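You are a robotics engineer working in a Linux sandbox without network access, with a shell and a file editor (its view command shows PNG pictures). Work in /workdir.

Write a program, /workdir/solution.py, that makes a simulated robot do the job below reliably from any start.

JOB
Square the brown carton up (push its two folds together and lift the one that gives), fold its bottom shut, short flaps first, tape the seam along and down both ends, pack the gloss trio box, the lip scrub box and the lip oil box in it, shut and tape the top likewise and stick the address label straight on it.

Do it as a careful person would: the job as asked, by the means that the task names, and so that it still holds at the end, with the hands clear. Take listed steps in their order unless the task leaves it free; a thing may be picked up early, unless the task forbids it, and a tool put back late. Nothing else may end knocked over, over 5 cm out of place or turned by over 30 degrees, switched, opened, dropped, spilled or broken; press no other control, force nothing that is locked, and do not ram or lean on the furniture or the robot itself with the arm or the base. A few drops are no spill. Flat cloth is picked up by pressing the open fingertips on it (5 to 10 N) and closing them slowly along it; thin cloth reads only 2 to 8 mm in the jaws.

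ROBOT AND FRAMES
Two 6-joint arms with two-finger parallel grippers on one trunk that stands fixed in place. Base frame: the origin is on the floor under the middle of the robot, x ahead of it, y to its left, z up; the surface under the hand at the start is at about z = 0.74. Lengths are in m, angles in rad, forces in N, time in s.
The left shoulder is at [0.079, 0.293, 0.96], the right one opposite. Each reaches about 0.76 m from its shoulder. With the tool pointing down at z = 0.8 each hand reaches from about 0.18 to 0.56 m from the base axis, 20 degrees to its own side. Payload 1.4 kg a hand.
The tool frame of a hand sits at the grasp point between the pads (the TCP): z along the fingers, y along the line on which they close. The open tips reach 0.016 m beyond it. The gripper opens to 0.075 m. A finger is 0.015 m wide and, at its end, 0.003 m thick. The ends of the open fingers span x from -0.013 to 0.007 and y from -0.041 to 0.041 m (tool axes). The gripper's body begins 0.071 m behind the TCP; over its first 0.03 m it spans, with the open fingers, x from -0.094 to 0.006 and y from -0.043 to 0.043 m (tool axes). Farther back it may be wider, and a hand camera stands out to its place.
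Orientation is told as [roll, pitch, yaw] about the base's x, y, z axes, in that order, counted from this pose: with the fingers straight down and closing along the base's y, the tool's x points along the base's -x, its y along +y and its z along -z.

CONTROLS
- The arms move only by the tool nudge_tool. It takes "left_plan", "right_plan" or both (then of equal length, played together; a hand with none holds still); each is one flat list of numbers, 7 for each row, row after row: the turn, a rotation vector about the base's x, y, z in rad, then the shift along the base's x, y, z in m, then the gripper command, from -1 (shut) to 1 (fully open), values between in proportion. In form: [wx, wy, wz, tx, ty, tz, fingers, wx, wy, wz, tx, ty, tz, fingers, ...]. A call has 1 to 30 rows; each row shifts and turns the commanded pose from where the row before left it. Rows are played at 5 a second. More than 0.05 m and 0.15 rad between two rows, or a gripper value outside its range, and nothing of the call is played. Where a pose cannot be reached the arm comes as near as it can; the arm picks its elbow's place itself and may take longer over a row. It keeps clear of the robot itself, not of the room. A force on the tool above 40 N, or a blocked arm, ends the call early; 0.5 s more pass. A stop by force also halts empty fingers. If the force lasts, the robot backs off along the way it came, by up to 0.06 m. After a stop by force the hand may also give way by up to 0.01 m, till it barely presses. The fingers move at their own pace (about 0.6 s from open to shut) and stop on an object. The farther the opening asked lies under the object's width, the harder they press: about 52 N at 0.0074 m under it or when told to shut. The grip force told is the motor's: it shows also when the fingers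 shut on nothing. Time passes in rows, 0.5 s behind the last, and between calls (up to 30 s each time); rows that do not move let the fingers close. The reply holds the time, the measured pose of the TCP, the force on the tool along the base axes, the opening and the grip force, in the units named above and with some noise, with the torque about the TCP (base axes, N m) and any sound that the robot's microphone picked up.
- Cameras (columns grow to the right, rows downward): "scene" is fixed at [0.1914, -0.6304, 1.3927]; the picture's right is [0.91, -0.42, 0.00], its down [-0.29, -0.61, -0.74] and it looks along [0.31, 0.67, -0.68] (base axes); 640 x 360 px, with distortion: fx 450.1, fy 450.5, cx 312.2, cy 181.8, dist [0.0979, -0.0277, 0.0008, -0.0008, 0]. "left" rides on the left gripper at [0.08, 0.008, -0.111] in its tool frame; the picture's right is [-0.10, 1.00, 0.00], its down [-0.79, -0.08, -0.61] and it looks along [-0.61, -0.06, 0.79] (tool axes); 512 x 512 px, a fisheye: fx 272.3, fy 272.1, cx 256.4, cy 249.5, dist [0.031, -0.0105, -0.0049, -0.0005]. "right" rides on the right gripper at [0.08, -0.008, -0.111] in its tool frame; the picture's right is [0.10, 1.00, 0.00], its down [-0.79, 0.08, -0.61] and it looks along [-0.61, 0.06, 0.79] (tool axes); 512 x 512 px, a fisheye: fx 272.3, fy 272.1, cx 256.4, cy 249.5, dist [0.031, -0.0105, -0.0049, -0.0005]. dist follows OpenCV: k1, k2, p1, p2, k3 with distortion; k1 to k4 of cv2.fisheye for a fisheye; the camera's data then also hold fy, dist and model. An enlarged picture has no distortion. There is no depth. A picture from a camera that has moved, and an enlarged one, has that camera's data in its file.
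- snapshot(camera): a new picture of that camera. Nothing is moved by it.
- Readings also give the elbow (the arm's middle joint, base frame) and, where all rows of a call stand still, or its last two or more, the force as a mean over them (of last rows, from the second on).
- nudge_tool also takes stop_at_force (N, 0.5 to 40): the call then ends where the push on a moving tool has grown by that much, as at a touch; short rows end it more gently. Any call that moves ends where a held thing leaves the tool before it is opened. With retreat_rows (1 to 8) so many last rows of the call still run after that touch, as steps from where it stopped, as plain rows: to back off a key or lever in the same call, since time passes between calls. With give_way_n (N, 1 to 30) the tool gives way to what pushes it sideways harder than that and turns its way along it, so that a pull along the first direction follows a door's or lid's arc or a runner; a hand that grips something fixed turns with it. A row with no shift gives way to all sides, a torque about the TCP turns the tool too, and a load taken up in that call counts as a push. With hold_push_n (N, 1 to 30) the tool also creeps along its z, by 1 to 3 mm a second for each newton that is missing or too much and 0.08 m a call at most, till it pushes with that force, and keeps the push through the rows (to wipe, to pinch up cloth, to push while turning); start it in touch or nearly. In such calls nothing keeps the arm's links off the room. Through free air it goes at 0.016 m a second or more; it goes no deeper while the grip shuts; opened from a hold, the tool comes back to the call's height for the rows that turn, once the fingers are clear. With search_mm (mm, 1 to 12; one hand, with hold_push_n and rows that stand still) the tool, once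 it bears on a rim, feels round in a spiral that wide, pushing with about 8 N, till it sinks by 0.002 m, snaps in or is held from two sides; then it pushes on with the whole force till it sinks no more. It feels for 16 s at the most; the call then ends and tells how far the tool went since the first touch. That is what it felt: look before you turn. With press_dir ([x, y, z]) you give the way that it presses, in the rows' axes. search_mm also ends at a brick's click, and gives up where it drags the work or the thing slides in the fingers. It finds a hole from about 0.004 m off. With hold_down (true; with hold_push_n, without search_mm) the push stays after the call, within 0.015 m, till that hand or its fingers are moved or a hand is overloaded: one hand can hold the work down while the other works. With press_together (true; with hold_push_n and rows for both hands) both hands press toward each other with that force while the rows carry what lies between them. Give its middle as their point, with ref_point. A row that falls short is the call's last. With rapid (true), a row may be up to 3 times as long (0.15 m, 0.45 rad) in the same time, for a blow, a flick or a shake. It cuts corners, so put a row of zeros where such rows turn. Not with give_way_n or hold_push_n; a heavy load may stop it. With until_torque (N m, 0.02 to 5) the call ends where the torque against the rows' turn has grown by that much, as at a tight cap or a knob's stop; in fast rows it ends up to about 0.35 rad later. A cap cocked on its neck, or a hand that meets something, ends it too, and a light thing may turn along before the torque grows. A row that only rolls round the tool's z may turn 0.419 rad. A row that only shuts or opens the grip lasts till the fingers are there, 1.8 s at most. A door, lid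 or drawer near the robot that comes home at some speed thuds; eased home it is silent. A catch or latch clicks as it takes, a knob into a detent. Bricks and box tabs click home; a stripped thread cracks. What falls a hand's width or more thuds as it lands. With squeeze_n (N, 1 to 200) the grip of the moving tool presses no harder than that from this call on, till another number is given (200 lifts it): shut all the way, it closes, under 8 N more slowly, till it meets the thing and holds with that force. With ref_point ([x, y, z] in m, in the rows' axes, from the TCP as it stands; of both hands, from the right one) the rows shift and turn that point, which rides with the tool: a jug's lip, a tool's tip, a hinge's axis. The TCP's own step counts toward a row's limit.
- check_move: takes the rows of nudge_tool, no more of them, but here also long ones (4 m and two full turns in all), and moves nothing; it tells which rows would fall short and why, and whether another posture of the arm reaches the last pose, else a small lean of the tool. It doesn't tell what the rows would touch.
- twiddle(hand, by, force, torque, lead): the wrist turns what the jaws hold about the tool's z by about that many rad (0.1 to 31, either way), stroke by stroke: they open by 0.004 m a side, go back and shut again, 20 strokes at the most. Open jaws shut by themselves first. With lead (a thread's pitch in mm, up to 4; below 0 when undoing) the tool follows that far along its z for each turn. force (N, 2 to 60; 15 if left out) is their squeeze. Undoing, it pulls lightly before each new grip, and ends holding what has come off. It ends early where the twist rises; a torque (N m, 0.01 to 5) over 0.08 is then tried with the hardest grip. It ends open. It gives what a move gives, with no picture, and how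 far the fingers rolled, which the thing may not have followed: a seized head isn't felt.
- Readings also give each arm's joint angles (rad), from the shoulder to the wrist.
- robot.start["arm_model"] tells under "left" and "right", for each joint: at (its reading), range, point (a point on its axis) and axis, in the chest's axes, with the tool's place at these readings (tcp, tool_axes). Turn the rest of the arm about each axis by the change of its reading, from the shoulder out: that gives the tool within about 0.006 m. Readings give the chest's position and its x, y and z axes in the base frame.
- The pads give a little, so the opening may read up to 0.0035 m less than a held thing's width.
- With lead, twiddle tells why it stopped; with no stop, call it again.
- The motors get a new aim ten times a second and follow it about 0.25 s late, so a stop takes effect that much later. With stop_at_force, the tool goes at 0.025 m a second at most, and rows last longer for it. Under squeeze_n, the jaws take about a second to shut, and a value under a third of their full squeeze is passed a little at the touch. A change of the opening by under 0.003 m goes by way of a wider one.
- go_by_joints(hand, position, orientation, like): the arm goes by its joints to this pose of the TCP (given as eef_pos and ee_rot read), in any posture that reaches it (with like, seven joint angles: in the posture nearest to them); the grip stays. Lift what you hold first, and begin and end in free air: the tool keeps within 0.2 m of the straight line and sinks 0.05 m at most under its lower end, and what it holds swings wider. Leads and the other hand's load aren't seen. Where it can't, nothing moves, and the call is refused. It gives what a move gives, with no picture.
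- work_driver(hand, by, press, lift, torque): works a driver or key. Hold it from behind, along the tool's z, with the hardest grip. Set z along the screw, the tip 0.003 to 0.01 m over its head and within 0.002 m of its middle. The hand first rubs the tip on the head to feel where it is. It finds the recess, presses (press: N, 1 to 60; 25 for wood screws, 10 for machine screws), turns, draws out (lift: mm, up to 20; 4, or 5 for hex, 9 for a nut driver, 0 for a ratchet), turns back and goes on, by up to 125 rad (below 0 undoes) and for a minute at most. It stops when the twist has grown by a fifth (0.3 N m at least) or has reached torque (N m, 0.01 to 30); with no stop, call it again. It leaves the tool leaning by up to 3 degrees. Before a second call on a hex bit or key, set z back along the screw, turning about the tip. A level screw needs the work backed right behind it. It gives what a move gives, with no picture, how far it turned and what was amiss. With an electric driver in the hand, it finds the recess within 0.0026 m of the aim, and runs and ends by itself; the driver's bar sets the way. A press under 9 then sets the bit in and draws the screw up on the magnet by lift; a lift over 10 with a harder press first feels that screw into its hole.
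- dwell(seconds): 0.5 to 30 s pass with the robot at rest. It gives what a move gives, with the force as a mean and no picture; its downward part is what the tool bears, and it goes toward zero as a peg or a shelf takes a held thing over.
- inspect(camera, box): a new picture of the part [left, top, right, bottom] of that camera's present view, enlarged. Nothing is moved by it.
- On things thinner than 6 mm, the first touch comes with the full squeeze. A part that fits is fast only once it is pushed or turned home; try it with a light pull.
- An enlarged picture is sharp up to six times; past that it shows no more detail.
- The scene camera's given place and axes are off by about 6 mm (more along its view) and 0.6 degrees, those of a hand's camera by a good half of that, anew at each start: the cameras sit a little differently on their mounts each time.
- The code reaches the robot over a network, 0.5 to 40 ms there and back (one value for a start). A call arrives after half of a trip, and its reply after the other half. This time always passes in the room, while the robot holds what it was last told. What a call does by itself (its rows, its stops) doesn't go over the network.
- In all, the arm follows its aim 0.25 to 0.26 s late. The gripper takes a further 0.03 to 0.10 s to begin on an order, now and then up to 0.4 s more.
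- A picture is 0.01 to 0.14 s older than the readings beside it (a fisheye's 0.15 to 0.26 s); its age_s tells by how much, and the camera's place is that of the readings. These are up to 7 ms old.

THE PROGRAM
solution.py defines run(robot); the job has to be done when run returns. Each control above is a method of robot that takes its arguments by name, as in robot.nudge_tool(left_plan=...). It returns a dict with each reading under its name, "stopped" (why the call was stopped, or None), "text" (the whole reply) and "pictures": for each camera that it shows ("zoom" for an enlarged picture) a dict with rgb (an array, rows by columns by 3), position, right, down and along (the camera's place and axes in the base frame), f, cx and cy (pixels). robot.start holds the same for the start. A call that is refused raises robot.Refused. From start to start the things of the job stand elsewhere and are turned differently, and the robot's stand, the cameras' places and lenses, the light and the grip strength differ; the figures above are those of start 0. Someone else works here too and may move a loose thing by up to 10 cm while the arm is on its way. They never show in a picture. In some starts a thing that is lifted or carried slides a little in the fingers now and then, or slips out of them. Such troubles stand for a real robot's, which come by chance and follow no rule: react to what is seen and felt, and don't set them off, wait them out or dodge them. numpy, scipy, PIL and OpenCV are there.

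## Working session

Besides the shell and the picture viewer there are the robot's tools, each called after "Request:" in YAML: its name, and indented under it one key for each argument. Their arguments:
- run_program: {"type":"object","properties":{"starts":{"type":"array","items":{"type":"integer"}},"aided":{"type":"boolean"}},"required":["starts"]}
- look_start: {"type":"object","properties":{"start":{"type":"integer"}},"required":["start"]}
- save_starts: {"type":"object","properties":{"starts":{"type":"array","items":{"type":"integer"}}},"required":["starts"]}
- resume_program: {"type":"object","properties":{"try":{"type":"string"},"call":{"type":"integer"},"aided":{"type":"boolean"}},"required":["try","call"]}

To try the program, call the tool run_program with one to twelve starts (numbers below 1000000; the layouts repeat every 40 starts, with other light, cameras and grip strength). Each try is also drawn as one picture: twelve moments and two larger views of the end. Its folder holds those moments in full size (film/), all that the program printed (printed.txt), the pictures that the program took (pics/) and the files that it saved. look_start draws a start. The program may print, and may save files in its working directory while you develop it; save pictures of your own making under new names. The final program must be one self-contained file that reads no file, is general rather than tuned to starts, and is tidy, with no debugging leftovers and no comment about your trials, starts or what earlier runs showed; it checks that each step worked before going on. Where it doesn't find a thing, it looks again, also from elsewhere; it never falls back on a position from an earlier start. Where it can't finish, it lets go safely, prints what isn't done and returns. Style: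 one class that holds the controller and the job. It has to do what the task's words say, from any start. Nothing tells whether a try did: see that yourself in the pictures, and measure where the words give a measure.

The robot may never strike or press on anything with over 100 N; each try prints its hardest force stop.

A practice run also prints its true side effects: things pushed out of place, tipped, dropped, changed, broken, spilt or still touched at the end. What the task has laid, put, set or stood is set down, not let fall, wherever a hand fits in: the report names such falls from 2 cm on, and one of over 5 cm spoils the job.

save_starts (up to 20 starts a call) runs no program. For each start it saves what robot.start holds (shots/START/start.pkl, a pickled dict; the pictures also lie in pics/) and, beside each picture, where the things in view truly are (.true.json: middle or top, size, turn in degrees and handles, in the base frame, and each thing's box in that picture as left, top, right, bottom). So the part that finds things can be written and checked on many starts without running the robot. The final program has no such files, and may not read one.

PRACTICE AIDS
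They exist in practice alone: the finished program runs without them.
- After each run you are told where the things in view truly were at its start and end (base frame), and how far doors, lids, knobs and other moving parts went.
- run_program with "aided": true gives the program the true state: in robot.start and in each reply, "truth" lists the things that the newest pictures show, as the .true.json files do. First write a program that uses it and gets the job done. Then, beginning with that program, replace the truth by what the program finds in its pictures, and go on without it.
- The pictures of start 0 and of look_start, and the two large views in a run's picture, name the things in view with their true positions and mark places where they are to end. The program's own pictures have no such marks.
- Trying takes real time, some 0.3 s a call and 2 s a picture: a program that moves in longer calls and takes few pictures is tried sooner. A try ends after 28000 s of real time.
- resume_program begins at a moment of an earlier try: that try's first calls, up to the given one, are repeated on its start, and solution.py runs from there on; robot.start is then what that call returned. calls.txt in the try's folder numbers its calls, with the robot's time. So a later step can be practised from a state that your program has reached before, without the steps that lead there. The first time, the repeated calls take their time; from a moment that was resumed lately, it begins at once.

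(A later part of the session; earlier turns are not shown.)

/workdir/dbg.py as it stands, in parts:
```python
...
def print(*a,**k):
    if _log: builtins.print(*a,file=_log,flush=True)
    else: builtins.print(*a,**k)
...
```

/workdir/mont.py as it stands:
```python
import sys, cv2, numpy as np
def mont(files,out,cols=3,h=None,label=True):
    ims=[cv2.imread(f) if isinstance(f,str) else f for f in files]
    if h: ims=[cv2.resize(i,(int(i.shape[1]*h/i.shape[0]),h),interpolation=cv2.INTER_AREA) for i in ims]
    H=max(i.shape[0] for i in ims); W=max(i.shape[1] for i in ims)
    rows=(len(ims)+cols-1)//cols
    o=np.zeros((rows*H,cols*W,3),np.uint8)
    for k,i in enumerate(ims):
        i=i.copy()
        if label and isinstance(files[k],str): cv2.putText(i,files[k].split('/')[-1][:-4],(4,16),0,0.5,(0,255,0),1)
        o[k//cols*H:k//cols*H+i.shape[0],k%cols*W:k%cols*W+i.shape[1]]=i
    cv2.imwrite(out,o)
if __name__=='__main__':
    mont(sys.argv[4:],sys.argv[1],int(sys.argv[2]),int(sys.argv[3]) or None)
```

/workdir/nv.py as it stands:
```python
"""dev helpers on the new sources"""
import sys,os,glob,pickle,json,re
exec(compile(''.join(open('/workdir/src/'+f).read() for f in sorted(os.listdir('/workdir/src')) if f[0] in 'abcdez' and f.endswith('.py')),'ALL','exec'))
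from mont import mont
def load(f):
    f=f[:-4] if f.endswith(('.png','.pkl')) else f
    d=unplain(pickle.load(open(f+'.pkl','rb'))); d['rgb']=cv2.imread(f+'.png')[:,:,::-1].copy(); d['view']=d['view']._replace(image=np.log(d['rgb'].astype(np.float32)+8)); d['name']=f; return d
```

```bash
cd /workdir; cat > t20.py <<'E'
import pickle,numpy as np,glob
L=pickle.load(open('v/layouts.pkl','rb'))
print(type(L), list(L[0].keys()) if isinstance(L[0],dict) else L[0])
d=pickle.load(open(sorted(glob.glob('runs/043_start1/0*.pkl'))[-1],'rb'))['truth']
for k,t in d.items(): print(k,{a:b for a,b in t.items() if a not in('name','box')})
E
python3 t20.py; cat t9.py | head -20; cat dry.py; cat mk.sh
```

```text
<class 'dict'> ['brown carton', 'gloss trio box', 'brown carton inside', 'lip scrub box', 'lip oil box', 'address label', 'brown carton left bottom flap', 'brown carton front bottom flap', 'brown carton back bottom flap', 'brown carton left wall', 'brown carton right bottom flap', 'brown carton back wall', 'brown carton right wall', 'brown carton left top flap', 'label feeder', 'brown carton front top flap']
brown carton {'centre': [0.484, -0.186, 0.742], 'size': [0.22, 0.101, 0.004], 'yaw': -53.0, 'tilt': 0, 'foot_top_z': [0.74, 0.743]}
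gloss trio box {'centre': [0.476, 0.091, 0.753], 'size': [0.105, 0.05, 0.026], 'yaw': -19.0, 'tilt': 0, 'foot_top_z': [0.74, 0.766]}
brown carton inside {'top': [0.448, -0.213, 0.823], 'size': [0.208, 0.148], 'yaw': -53.0}
lip scrub box {'centre': [0.491, 0.247, 0.76], 'size': [0.052, 0.052, 0.04], 'yaw': -56.0, 'tilt': 0, 'foot_top_z': [0.74, 0.78]}
lip oil box {'centre': [0.536, 0.359, 0.756], 'size': [0.095, 0.032, 0.032], 'yaw': -99.0, 'tilt': 0, 'foot_top_z': [0.74, 0.772]}
address label {'centre': [0.639, 0.096, 0.815], 'size': [0.076, 0.114, 0.0], 'yaw': -99.0, 'tilt': 0, 'foot_top_z': [0.814, 0.816]}
brown carton left bottom flap {'centre': [0.396, -0.216, 0.748], 'handles': [[0.386, -0.256, 0.749]], 'moves': 'turns', 'axis': [0.61, -0.79, 0.03], 'pivot': [0.428, -0.191, 0.748], 'now': 0.0, 'shut_open': [90.0, 0.0]}
brown carton left wall {'centre': [0.465, -0.162, 0.748], 'moves': 'turns', 'axis': [-0.79, -0.61, 0.0], 'pivot': [0.514, -0.226, 0.749], 'now': 2.0, 'shut_open': [90.0, 0.0]}
brown carton front bottom flap {'centre': [0.411, -0.242, 0.742], 'handles': [[0.364, -0.233, 0.742]], 'moves': 'turns', 'axis': [-0.61, 0.79, 0.0], 'pivot': [0.443, -0.217, 0.742], 'now': 0.0, 'shut_open': [90.0, 0.0]}
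brown carton left top flap {'centre': [0.535, -0.109, 0.748], 'handles': [[0.56, -0.09, 0.748]], 'moves': 'turns', 'axis': [-0.61, 0.79, -0.03], 'pivot': [0.502, -0.134, 0.748], 'now': 0.0, 'shut_open': [90.0, 0.0]}
brown carton front top flap {'centre': [0.556, -0.131, 0.742], 'handles': [[0.582, -0.111, 0.742]], 'moves': 'turns', 'axis': [0.61, -0.79, 0.0], 'pivot': [0.524, -0.156, 0.742], 'now': 0.0, 'shut_open': [90.0, 0.0]}
brown carton back bottom flap {'centre': [0.508, -0.369, 0.751], 'handles': [[0.504, -0.417, 0.751]], 'moves': 'turns', 'axis': [0.61, -0.79, 0.0], 'pivot': [0.54, -0.344, 0.751], 'now': 0.0, 'shut_open': [90.0, 0.0]}
brown carton back wall {'centre': [0.581, -0.313, 0.751], 'moves': 'turns', 'axis': [-0.79, -0.61, 0.0], 'pivot': [0.648, -0.401, 0.749], 'now': 178.0, 'shut_open': [90.0, 0.0]}
label feeder {'centre': [0.664, 0.092, 0.777], 'size': [0.12, 0.118, 0.075], 'yaw': -99.0, 'tilt': 0, 'foot_top_z': [0.74, 0.815]}
brown carton back top flap {'centre': [0.653, -0.258, 0.751], 'handles': [[0.679, -0.238, 0.751]], 'moves': 'turns', 'axis': [-0.61, 0.79, 0.0], 'pivot': [0.621, -0.283, 0.751], 'now': 0.0, 'shut_open': [90.0, 0.0]}
red tape gun {'centre': [0.509, -0.567, 0.769], 'size': [0.307, 0.125, 0.058], 'yaw': -5.0, 'tilt': 0, 'foot_top_z': [0.74, 0.798], 'handles': [[0.414, -0.576, 0.769]]}
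brown carton right bottom flap {'centre': [0.53, -0.39, 0.745], 'handles': [[0.488, -0.39, 0.744]], 'moves': 'turns', 'axis': [-0.61, 0.79, -0.03], 'pivot': [0.562, -0.366, 0.745], 'now': -0.0, 'shut_open': [90.0, 0.0]}
from nv import *
SIG=vec(2.5*DEG,2.5*DEG,2.5*DEG,.007,.007,.007)
def nudge(cam,x,about): R=turn(x[:3]); return cam._replace(p=about+R@(cam.p-about)+x[3:6],R=R@cam.R)
def camfit(d,c,R):
    v=d['view']; h=v.hand; cam=camera_of(v,np.zeros(6),np.zeros(6)); p=forward(h,v.q[h])[0]
    img=v.image.copy(); img[blind_spots(Camera(v.mount.p,v.mount.R,v.lens),v.grip[h],(512,512))]=np.nan
    E=placed(flat_edges((cam.p-c)@R),c,R); model=lambda x:(nudge(cam,x*SIG,p),E,())
    f=fit_edges(img,model,6,44,np.random.default_rng(0),arm_balls(OTHER[h],v.q[OTHER[h]],1))
    im=d['rgb'][:,:,::-1].copy()
    for q in project(model(f.x)[0],E.points): cv2.circle(im,tuple(np.round(q*16).astype(int)),14,(0,255,0),-1,cv2.LINE_AA,4)
    return f,im
def flat_true(T):
    a=[];b=[]
    for k,p in (('brown carton',(0,0)),('brown carton left wall',(-.03,0)),('brown carton back wall',(.16,0)),('brown carton right wall',(.19,0)),('brown carton back top flap',(.16,.0905)),('brown carton back bottom flap',(.16,-.0905)),('brown carton front top flap',(0,.0905)),('brown carton front bottom flap',(0,-.0905)),('brown carton left top flap',(-.03,.087)),('brown carton left bottom flap',(-.03,-.087)),('brown carton right top flap',(.19,.087)),('brown carton right bottom flap',(.19,-.087))):
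        if k in T: a.append(complex(*p)); b.append(complex(*T[k]['centre'][:2]))
    a=np.array(a);b=np.array(b); r=((b-b.mean())*np.conj(a-a.mean())).sum(); r/=abs(r); c=b.mean()-r*a.mean()
    return vec(c.real,c.imag,TABLE),yawed(np.angle(r)/DEG)
if __name__=='__main__':
  out=[]; t0=time.time()
  for n in (1,3,16,21,29,33,39,6,27):
"""dry run of solution.py on a robot without physics: python3 dry.py RUN_DIR_with_pkl [start]"""
import sys,os,pickle,glob,numpy as np,builtins
os.chdir('/tmp'); src=open('/workdir/solution.py').read().replace("_log=open('log.txt','w') if not __name__.startswith('lib') else None","_log=None")
G={'__name__':'sol'}; exec(compile(src,'solution.py','exec'),G); G['DRY']=True
rv,ori,Rot,R0=G['rv'],G['ori'],G['Rot'],G['R0']
class Fake:
    class Refused(Exception): pass
    def __init__(s,st): s.start=st; s.st=dict(st); s.st.update(text='',stopped=None); s.n=0
    def nudge_tool(s,left_plan=None,right_plan=None,**k):
        s.st=dict(s.st); s.n+=1
        for h,pl in (('left',left_plan),('right',right_plan)):
            if pl is None: continue
            rows=np.reshape(pl,(-1,7)); w=G['LAST'].now[h] if False else None
            p=np.array(s.st[h+'_eef_pos']); R=ori(*s.st[h+'_ee_rot'])
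            for r in rows: R=rv(r[:3])@R; p=p+r[3:6]
            s.st[h+'_eef_pos']=list(p); s.st[h+'_ee_rot']=list(Rot.from_matrix(R@R0).as_euler('xyz')); s.st[h+'_grip_width']=max((rows[-1,6]+1)*.0375,.02)
        s.st['time_s']+=len(rows)*.2+.5
        return s.st
    def dwell(s,seconds): s.st=dict(s.st); s.st['time_s']+=seconds; return s.st
    def snapshot(s,camera): return dict(s.st,pictures={camera:{}})
    def inspect(s,camera,box): return dict(s.st,pictures={'zoom':{}})
B=G['Base']; B.keep=lambda s,p,n,c:p; B.save=lambda s:None; B.aim=lambda s,h,st:G['fk'](h,st.q)[:2]
B.trim=lambda *a,**k:None
op=B.play
def play(s,steps,**k):
    for h in steps[0]:
        Q=np.array([x[h].q for x in steps]); C,r=s.body(h,Q,steps[-1][h].g); r=r.copy(); r[[0,1,7,8]]=-1
        bad={n:round(float((G['box_gap'](b,C)-r).min())*1e3) for n,b in s.room.items()}
        o=G['OTHER'][h]; bad['arm']=round(1e3*G['ball_gap']((C,r),s.body(o,np.array([x[o].q for x in steps]),steps[-1][o].g) if o in steps[0] else s.body(o)).min())
        L=G['LIMITS']; m=np.minimum(Q-L[:,0],L[:,1]-Q).min()*57.3
        bad={n:v for n,v in bad.items() if v<2 and not n.startswith('carton flap')}
        if bad or m<6: print('      !',h,bad,round(m))
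    return op(s,steps,**k)
B.play=play
if len(sys.argv)>2: G['brief']=lambda s,t,h=0:print(t)
else: G['brief']=lambda *a:None
st=pickle.load(open('/workdir/'+sys.argv[1],'rb')); r=Fake(st); G['run'](r); print('ok',r.n,'calls',round(r.st['time_s']-st['time_s']),'s')
#!/bin/sh
cat lib3.py dbg.py "$@" > solution.py
```

```bash
cd /workdir; cat > t20.py <<'E'
import pickle,numpy as np,glob
L=pickle.load(open('v/layouts.pkl','rb'))
for n in range(40):
    T=L[n]; o=f'{n:2d} '
    for k in ('brown carton','gloss trio box','lip oil box','lip scrub box','label feeder','red tape gun','carton leaflet'):
        t=T.get(k); o+= (f"{t['centre'][0]*100:3.0f},{t['centre'][1]*100:3.0f},{t['yaw']:4.0f} | " if t else '     -       | ')
    print(o)
E
python3 t20.py
```

```text
 0  45, -5, -96 |  36, 22, 102 |  60,  7, -23 |  49, 42, 102 |  62, 27, -55 |      -       |      -       | 
 1  48,-19, -53 |  48,  9, -19 |  54, 36, -99 |  49, 25, -56 |  66,  9, -99 |      -       |      -       | 
 2      -       |  50,  8, -14 |  38,  8,-100 |  27,  4, -80 |  56, 22, -78 |      -       |      -       | 
 3  43,-19, -63 |  30,  0,  30 |  20, 15,-105 |  51, 22, 118 |  51, 10, -94 |      -       |      -       | 
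 4  47, -9, -60 |  40, 26,  95 |  62,  8,-116 |  52, 16, 168 |      -       |      -       |      -       | 
 5      -       |  42,  5, -35 |  44, 18,  49 |  27,  2, 167 |      -       |  43,-48,   5 |      -       | 
 6  40,-25,-152 |  49, -2, -98 |  68,  2, -44 |  53, 16,-117 |  64,-15,-131 |      -       |      -       | 
 7  44,-11, -62 |  34, 23,-166 |  48, 13, 138 |  36, 12,  21 |  62, 17, -86 |      -       |      -       | 
 8  41,-22,-119 |  46, 33,-105 |  26, 14,  90 |  43,  4, -53 |  57, 13, -79 |      -       |      -       | 
 9  40,-19,-106 |  39,  4,-165 |  54, 11,-148 |  71,  6, -84 |  65,-14,-135 |      -       |  55,-55,-134 | 
10  39, -7, -89 |  30, 17,-110 |  41, 19,-104 |  57, 40, 128 |      -       |      -       |      -       | 
11      -       |  37, -1, -43 |  55,  2,  43 |  39, 26,  33 |      -       |      -       |      -       | 
12      -       |  25, -2,-151 |  53, 29,  59 |  38, 29,  49 |  56,  8, -78 |      -       |      -       | 
13  34, -8,-121 |  22, 16, 165 |  31, 34, 140 |  46, 37,-174 |  51, 16,-117 |      -       |      -       | 
14      -       |  38,  4,  27 |  36, 24, -40 |  48, 26, 103 |      -       |      -       |      -       | 
15  32,-10,-110 |  36, 10,  31 |  27, 23,-141 |  44, 31,-126 |  51, 14, -96 |      -       |      -       | 
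16      -       |  44, 26,  22 |  70, 36,-158 |  51, 17, -63 |  72, 12,-106 |      -       |      -       | 
17      -       |  45, 13, -91 |  46, 26, -45 |  62, 22, -46 |      -       |      -       |      -       | 
18  49,-16, -79 |  37,  6,   1 |  61, 29,-161 |  35, 16,  87 |  66, 15, -78 |      -       |      -       | 
19  42,-14, -84 |  32, 21,  23 |  59, 20,   9 |  55, 32,  13 |  61,  9, -91 |      -       |      -       | 
20  41,-14, -65 |  30, 12, -69 |  41,  7,-133 |  43, 28,  23 |  60, 18, -73 |      -       |      -       | 
21      -       |  66, 30, 100 |  41, 12,-134 |  36, -6, 128 |      -       |      -       |      -       | 
22  47, -3,-103 |  31, 20,  74 |  48, 20,-178 |  45, 29,  32 |  67, 22, -94 |      -       |      -       | 
23      -       |  32, 10,-172 |  48,  6, -54 |  46, 30, 115 |      -       |      -       |      -       | 
24  46,-19, -95 |  42, 13, 166 |  58,  5,-178 |  49, 33,  48 |      -       |      -       |      -       | 
25      -       |  35, 19,-108 |  49,  9,-104 |  51, 31,-149 |  66, 20, -99 |      -       |      -       | 
26  43,-12,-101 |  34, 25,  96 |  32, 12, 109 |  48, 36, -58 |  60, 16,-103 |      -       |      -       | 
27  44,-23, -83 |  43, 26, -59 |  36, -1,  24 |  45, 11, 165 |      -       |      -       |      -       | 
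28      -       |  35,  1, -84 |  38, 15, 118 |  49, 10, -94 |  62, 12,-105 |      -       |      -       | 
29  52,-14, -93 |  34, 13,-101 |  34, 34, 109 |  46, 39,  86 |  56, 22, -85 |      -       |      -       | 
30  42,-19, -62 |  41,  2, -67 |  53, 22, -94 |  44, 24, 128 |      -       |      -       |      -       | 
31  41,-17, -83 |  48, 26, 107 |  30, 11,  90 |  40,  5,  87 |      -       |      -       |      -       | 
32  43,-18, -88 |  36, 21, -72 |  49,  1, -89 |  32,  4, 121 |  62, 14,-108 |      -       |      -       | 
33      -       |  42,  5, 123 |  48, 18, -77 |  36, 17,-118 |  67, 18, -90 |      -       |      -       | 
34  44, -5, -90 |  38, 19, 161 |  59, 35, -52 |  64,  6, 134 |  60, 21, -90 |      -       |      -       | 
35  44,-18,-115 |  40,  4,  85 |  44, 15,-177 |  59, 32,-100 |  62,  8, -91 |      -       |      -       | 
36      -       |  44, 11, -12 |  42, 23, 138 |  35, -1, 179 |      -       |      -       |      -       | 
37  41,-12, -71 |  38, 11, -13 |  51, 12,  50 |  56, 33,  49 |      -       |      -       |      -       | 
38      -       |  45,  6,   6 |  38, 22, 120 |  32, 11,  83 |      -       |      -       |      -       | 
39      -       |  34, 21,  30 |  60, 21,-154 |  29, -5, -68 |  61,  8,-119 |      -       |      -       | 
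```

```bash
cd /workdir; ls runs/038_start26 runs/036_start26 runs/042_start26| head -80; cat e15.py e16.py | head -60; grep -n "heard" -r runs/038_start26/*.txt | head -5
```

```text
runs/036_start26:
01_a.pkl
01_a.png
02_b.pkl
02_b.png
03_c.pkl
03_c.png
04_d.pkl
04_d.png
05_e.pkl
05_e.png
06_left.pkl
06_left.png
calls.txt
end.pkl
film
film.png
jl.txt
log.txt
pics
printed.txt
solution.py
start.pkl
states3.pkl

runs/038_start26:
01_a.pkl
01_a.png
02_b.pkl
02_b.png
03_c.pkl
03_c.png
04_d.pkl
04_d.png
05_end.pkl
05_end.png
06_endz.pkl
06_endz.png
calls.txt
end.pkl
film
film.png
jl.txt
log.txt
pics
printed.txt
solution.py
start.pkl
states3.pkl

runs/042_start26:
01_x.pkl
01_x.png
02_over.pkl
02_over.png
03_overz.pkl
03_overz.png
04_touchz.pkl
04_touchz.png
05_15z.pkl
05_15z.png
06_5z.pkl
06_5z.png
07_pressz.pkl
07_pressz.png
08_openz.pkl
08_openz.png
09_backz.pkl
09_backz.png
10_awayz.pkl
10_awayz.png
11_left.pkl
11_left.png
calls.txt
end.pkl
film
film.png
jl.txt
log.txt
pics
def run(robot):
    s=Base(robot); true_room(s); s.room.pop('gun',0)
    c,R=tube(s,(A(.44,-.04,.87),heading(-30))); u=R[:,0]*np.sign(-R[1,0]); f=np.cross(EZ,u)
    put_gun(s,A(.453,-.576,.769),rv(EZ*21*D))
    if DRY: s.room.pop('gun',0)
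    c1=A(.43,-.06,.853); n=heading(-104)
    roll(s,c,c1,-f,n,.083,0)
    c,R=tube(s,(c1,EX)); m=np.cross(EZ,n)
    s.room['carton']=Box(c-m*.038,np.c_[m,n,-EZ],A(.092,.084,.114))
    roll(s,c,A(.43,-.06,.793),n,n,.083,0)
    tube(s,(c1,EX))
def run(robot):
    s=Base(robot); true_room(s); L,a=label_true(s); b=np.cross(EZ,a)
    s.room['label']=Box(L,np.c_[a,b,EZ],A(.06,.045,.004))
    look(s,'left',L-a*.04,[a-EZ*.25+b*-.4,a-EZ*.4-b*.5],.22,'front',70)
    look(s,'left',L-a*.04,[-b-EZ*.3+a*.4,-b-EZ*.5+a*.5],.22,'side',70)
    look(s,'left',L-a*.02,[-EZ+a*.3],.22,'top',90)
    s.zoom('scene',[380,40,610,220],'leaflet')
runs/038_start26/log.txt:6:   TXT heard: rip
runs/038_start26/log.txt:9:   TXT heard: rip
runs/038_start26/log.txt:11:   TXT heard: rip
runs/038_start26/log.txt:13:   TXT heard: rip
runs/038_start26/log.txt:15:   TXT heard: rip
```

```bash
cd /workdir; python3 mont.py v/m.png 3 420 runs/036_start26/03_c.png runs/036_start26/04_d.png runs/036_start26/05_e.png runs/038_start26/04_d.png runs/038_start26/05_end.png runs/042_start26/11_left.png; cat runs/038_start26/log.txt | cut -c1-150 | head -50
```

```text
restored (np.float64(0.002), '/workdir/runs/036_start26/states3.pkl', 220.0)
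   tube 10 442,-40,870 u 85,-52,0 w 0,0,-100 res 3.0
off l:342,17,969 e2,-1,0 F4,-2,1 r:439,-49,1126 e-1,0,-2 F5,0,5  bbf=90 fbf=90 lbf=90 rbf=90 rw=88
176 0.038297399299268675 39.40768002223557 -18,41,79,21,139,-29
hold l:497,7,932 e-4,0,-3 F-2,0,14 r:438,-48,1126 e-2,1,-2 F4,0,5  bbf=90 fbf=90 lbf=90 rbf=90 rw=88
   TXT heard: rip
10,12,70 lag -5,-1,1 rot 0,-1,1 b -3,8,9,11,17,-12 F -2,-3,6
30,12,62 lag 2,0,0 rot 0,1,0 b -2,11,7,11,24,-15 F -3,-4,4
   TXT heard: rip
50,12,54 lag 6,-1,-1 rot 0,1,0 b -5,9,7,13,18,-10 F -1,-3,5
   TXT heard: rip
70,12,47 lag 5,1,-2 rot 0,1,0 b -1,9,5,13,20,-5 F -2,0,5
   TXT heard: rip
90,12,42 lag 5,-1,-3 rot 0,1,0 b -3,4,5,17,14,2 F -2,0,5
   TXT heard: rip
105,12,40 lag 4,-1,-3 rot 0,1,0 b -2,2,7,14,12,6 F -1,1,4
   tube 10 443,-40,871 u 86,-52,0 w 0,0,-100 res 3.0
115,12,40 lag -8,-10,27 rot 3,-3,0 b -2,2,7,12,9,9 F -1,1,-4
120,10,40 lag 3,-18,22 rot 3,-1,-2 b -2,0,10,17,10,-4 F 0,-1,-2
123,6,40 lag 11,-24,23 rot 5,1,-1 b -4,1,9,17,11,-23 F 3,0,-1
   TXT heard: rip
125,1,40 lag 14,-15,8 rot 3,2,-1 b -6,2,2,7,22,-40 F 3,2,-2
   tube 10 443,-40,871 u 86,-52,0 w 0,0,-100 res 3.0
125,-12,40 lag 14,-5,-8 rot 1,3,-2 b -6,3,-4,-1,27,-45 F 5,0,0
   TXT heard: rip
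125,-25,40 lag 14,-6,-10 rot 0,2,-2 b -7,0,0,2,26,-39 F 4,0,-1
   TXT heard: rip
125,-38,40 lag 13,-8,-4 rot 1,2,-2 b -8,1,6,1,24,-33 F 5,0,0
125,-50,40 lag 13,-9,-2 rot 1,2,-1 b -10,2,6,2,24,-31 F 5,1,-1
   tube 10 443,-40,871 u 86,-52,0 w 0,0,-100 res 3.0
   TXT heard: snap
125,-50,48 lag 15,-7,0 rot 0,2,-1 b -11,1,4,5,23,-28 F 5,0,-7
130,-50,56 lag 17,-8,0 rot 1,2,-1 b -10,3,-3,14,27,-27 F 6,0,-7
133,-50,64 lag 18,-6,-4 rot 0,3,-2 b -8,2,-4,14,31,-26 F 5,-1,-6
136,-50,72 lag 18,2,-10 rot -1,2,-2 b -9,5,-5,15,30,-24 F 6,0,-6
139,-50,80 lag 18,10,-14 rot -2,3,-2 b -9,7,-2,17,32,-24 F 6,4,-4
   tube 10 443,-40,871 u 86,-51,0 w 0,0,-100 res 2.9
170,-50,70 lag 30,-13,5 rot 2,4,-3 b -10,9,2,26,32,-25 F -1,1,-2
170,40,70 lag 8,-7,11 rot 2,1,-1 b -2,5,3,15,10,-7 F -1,4,-9
   choose left 2 36 34 50
```

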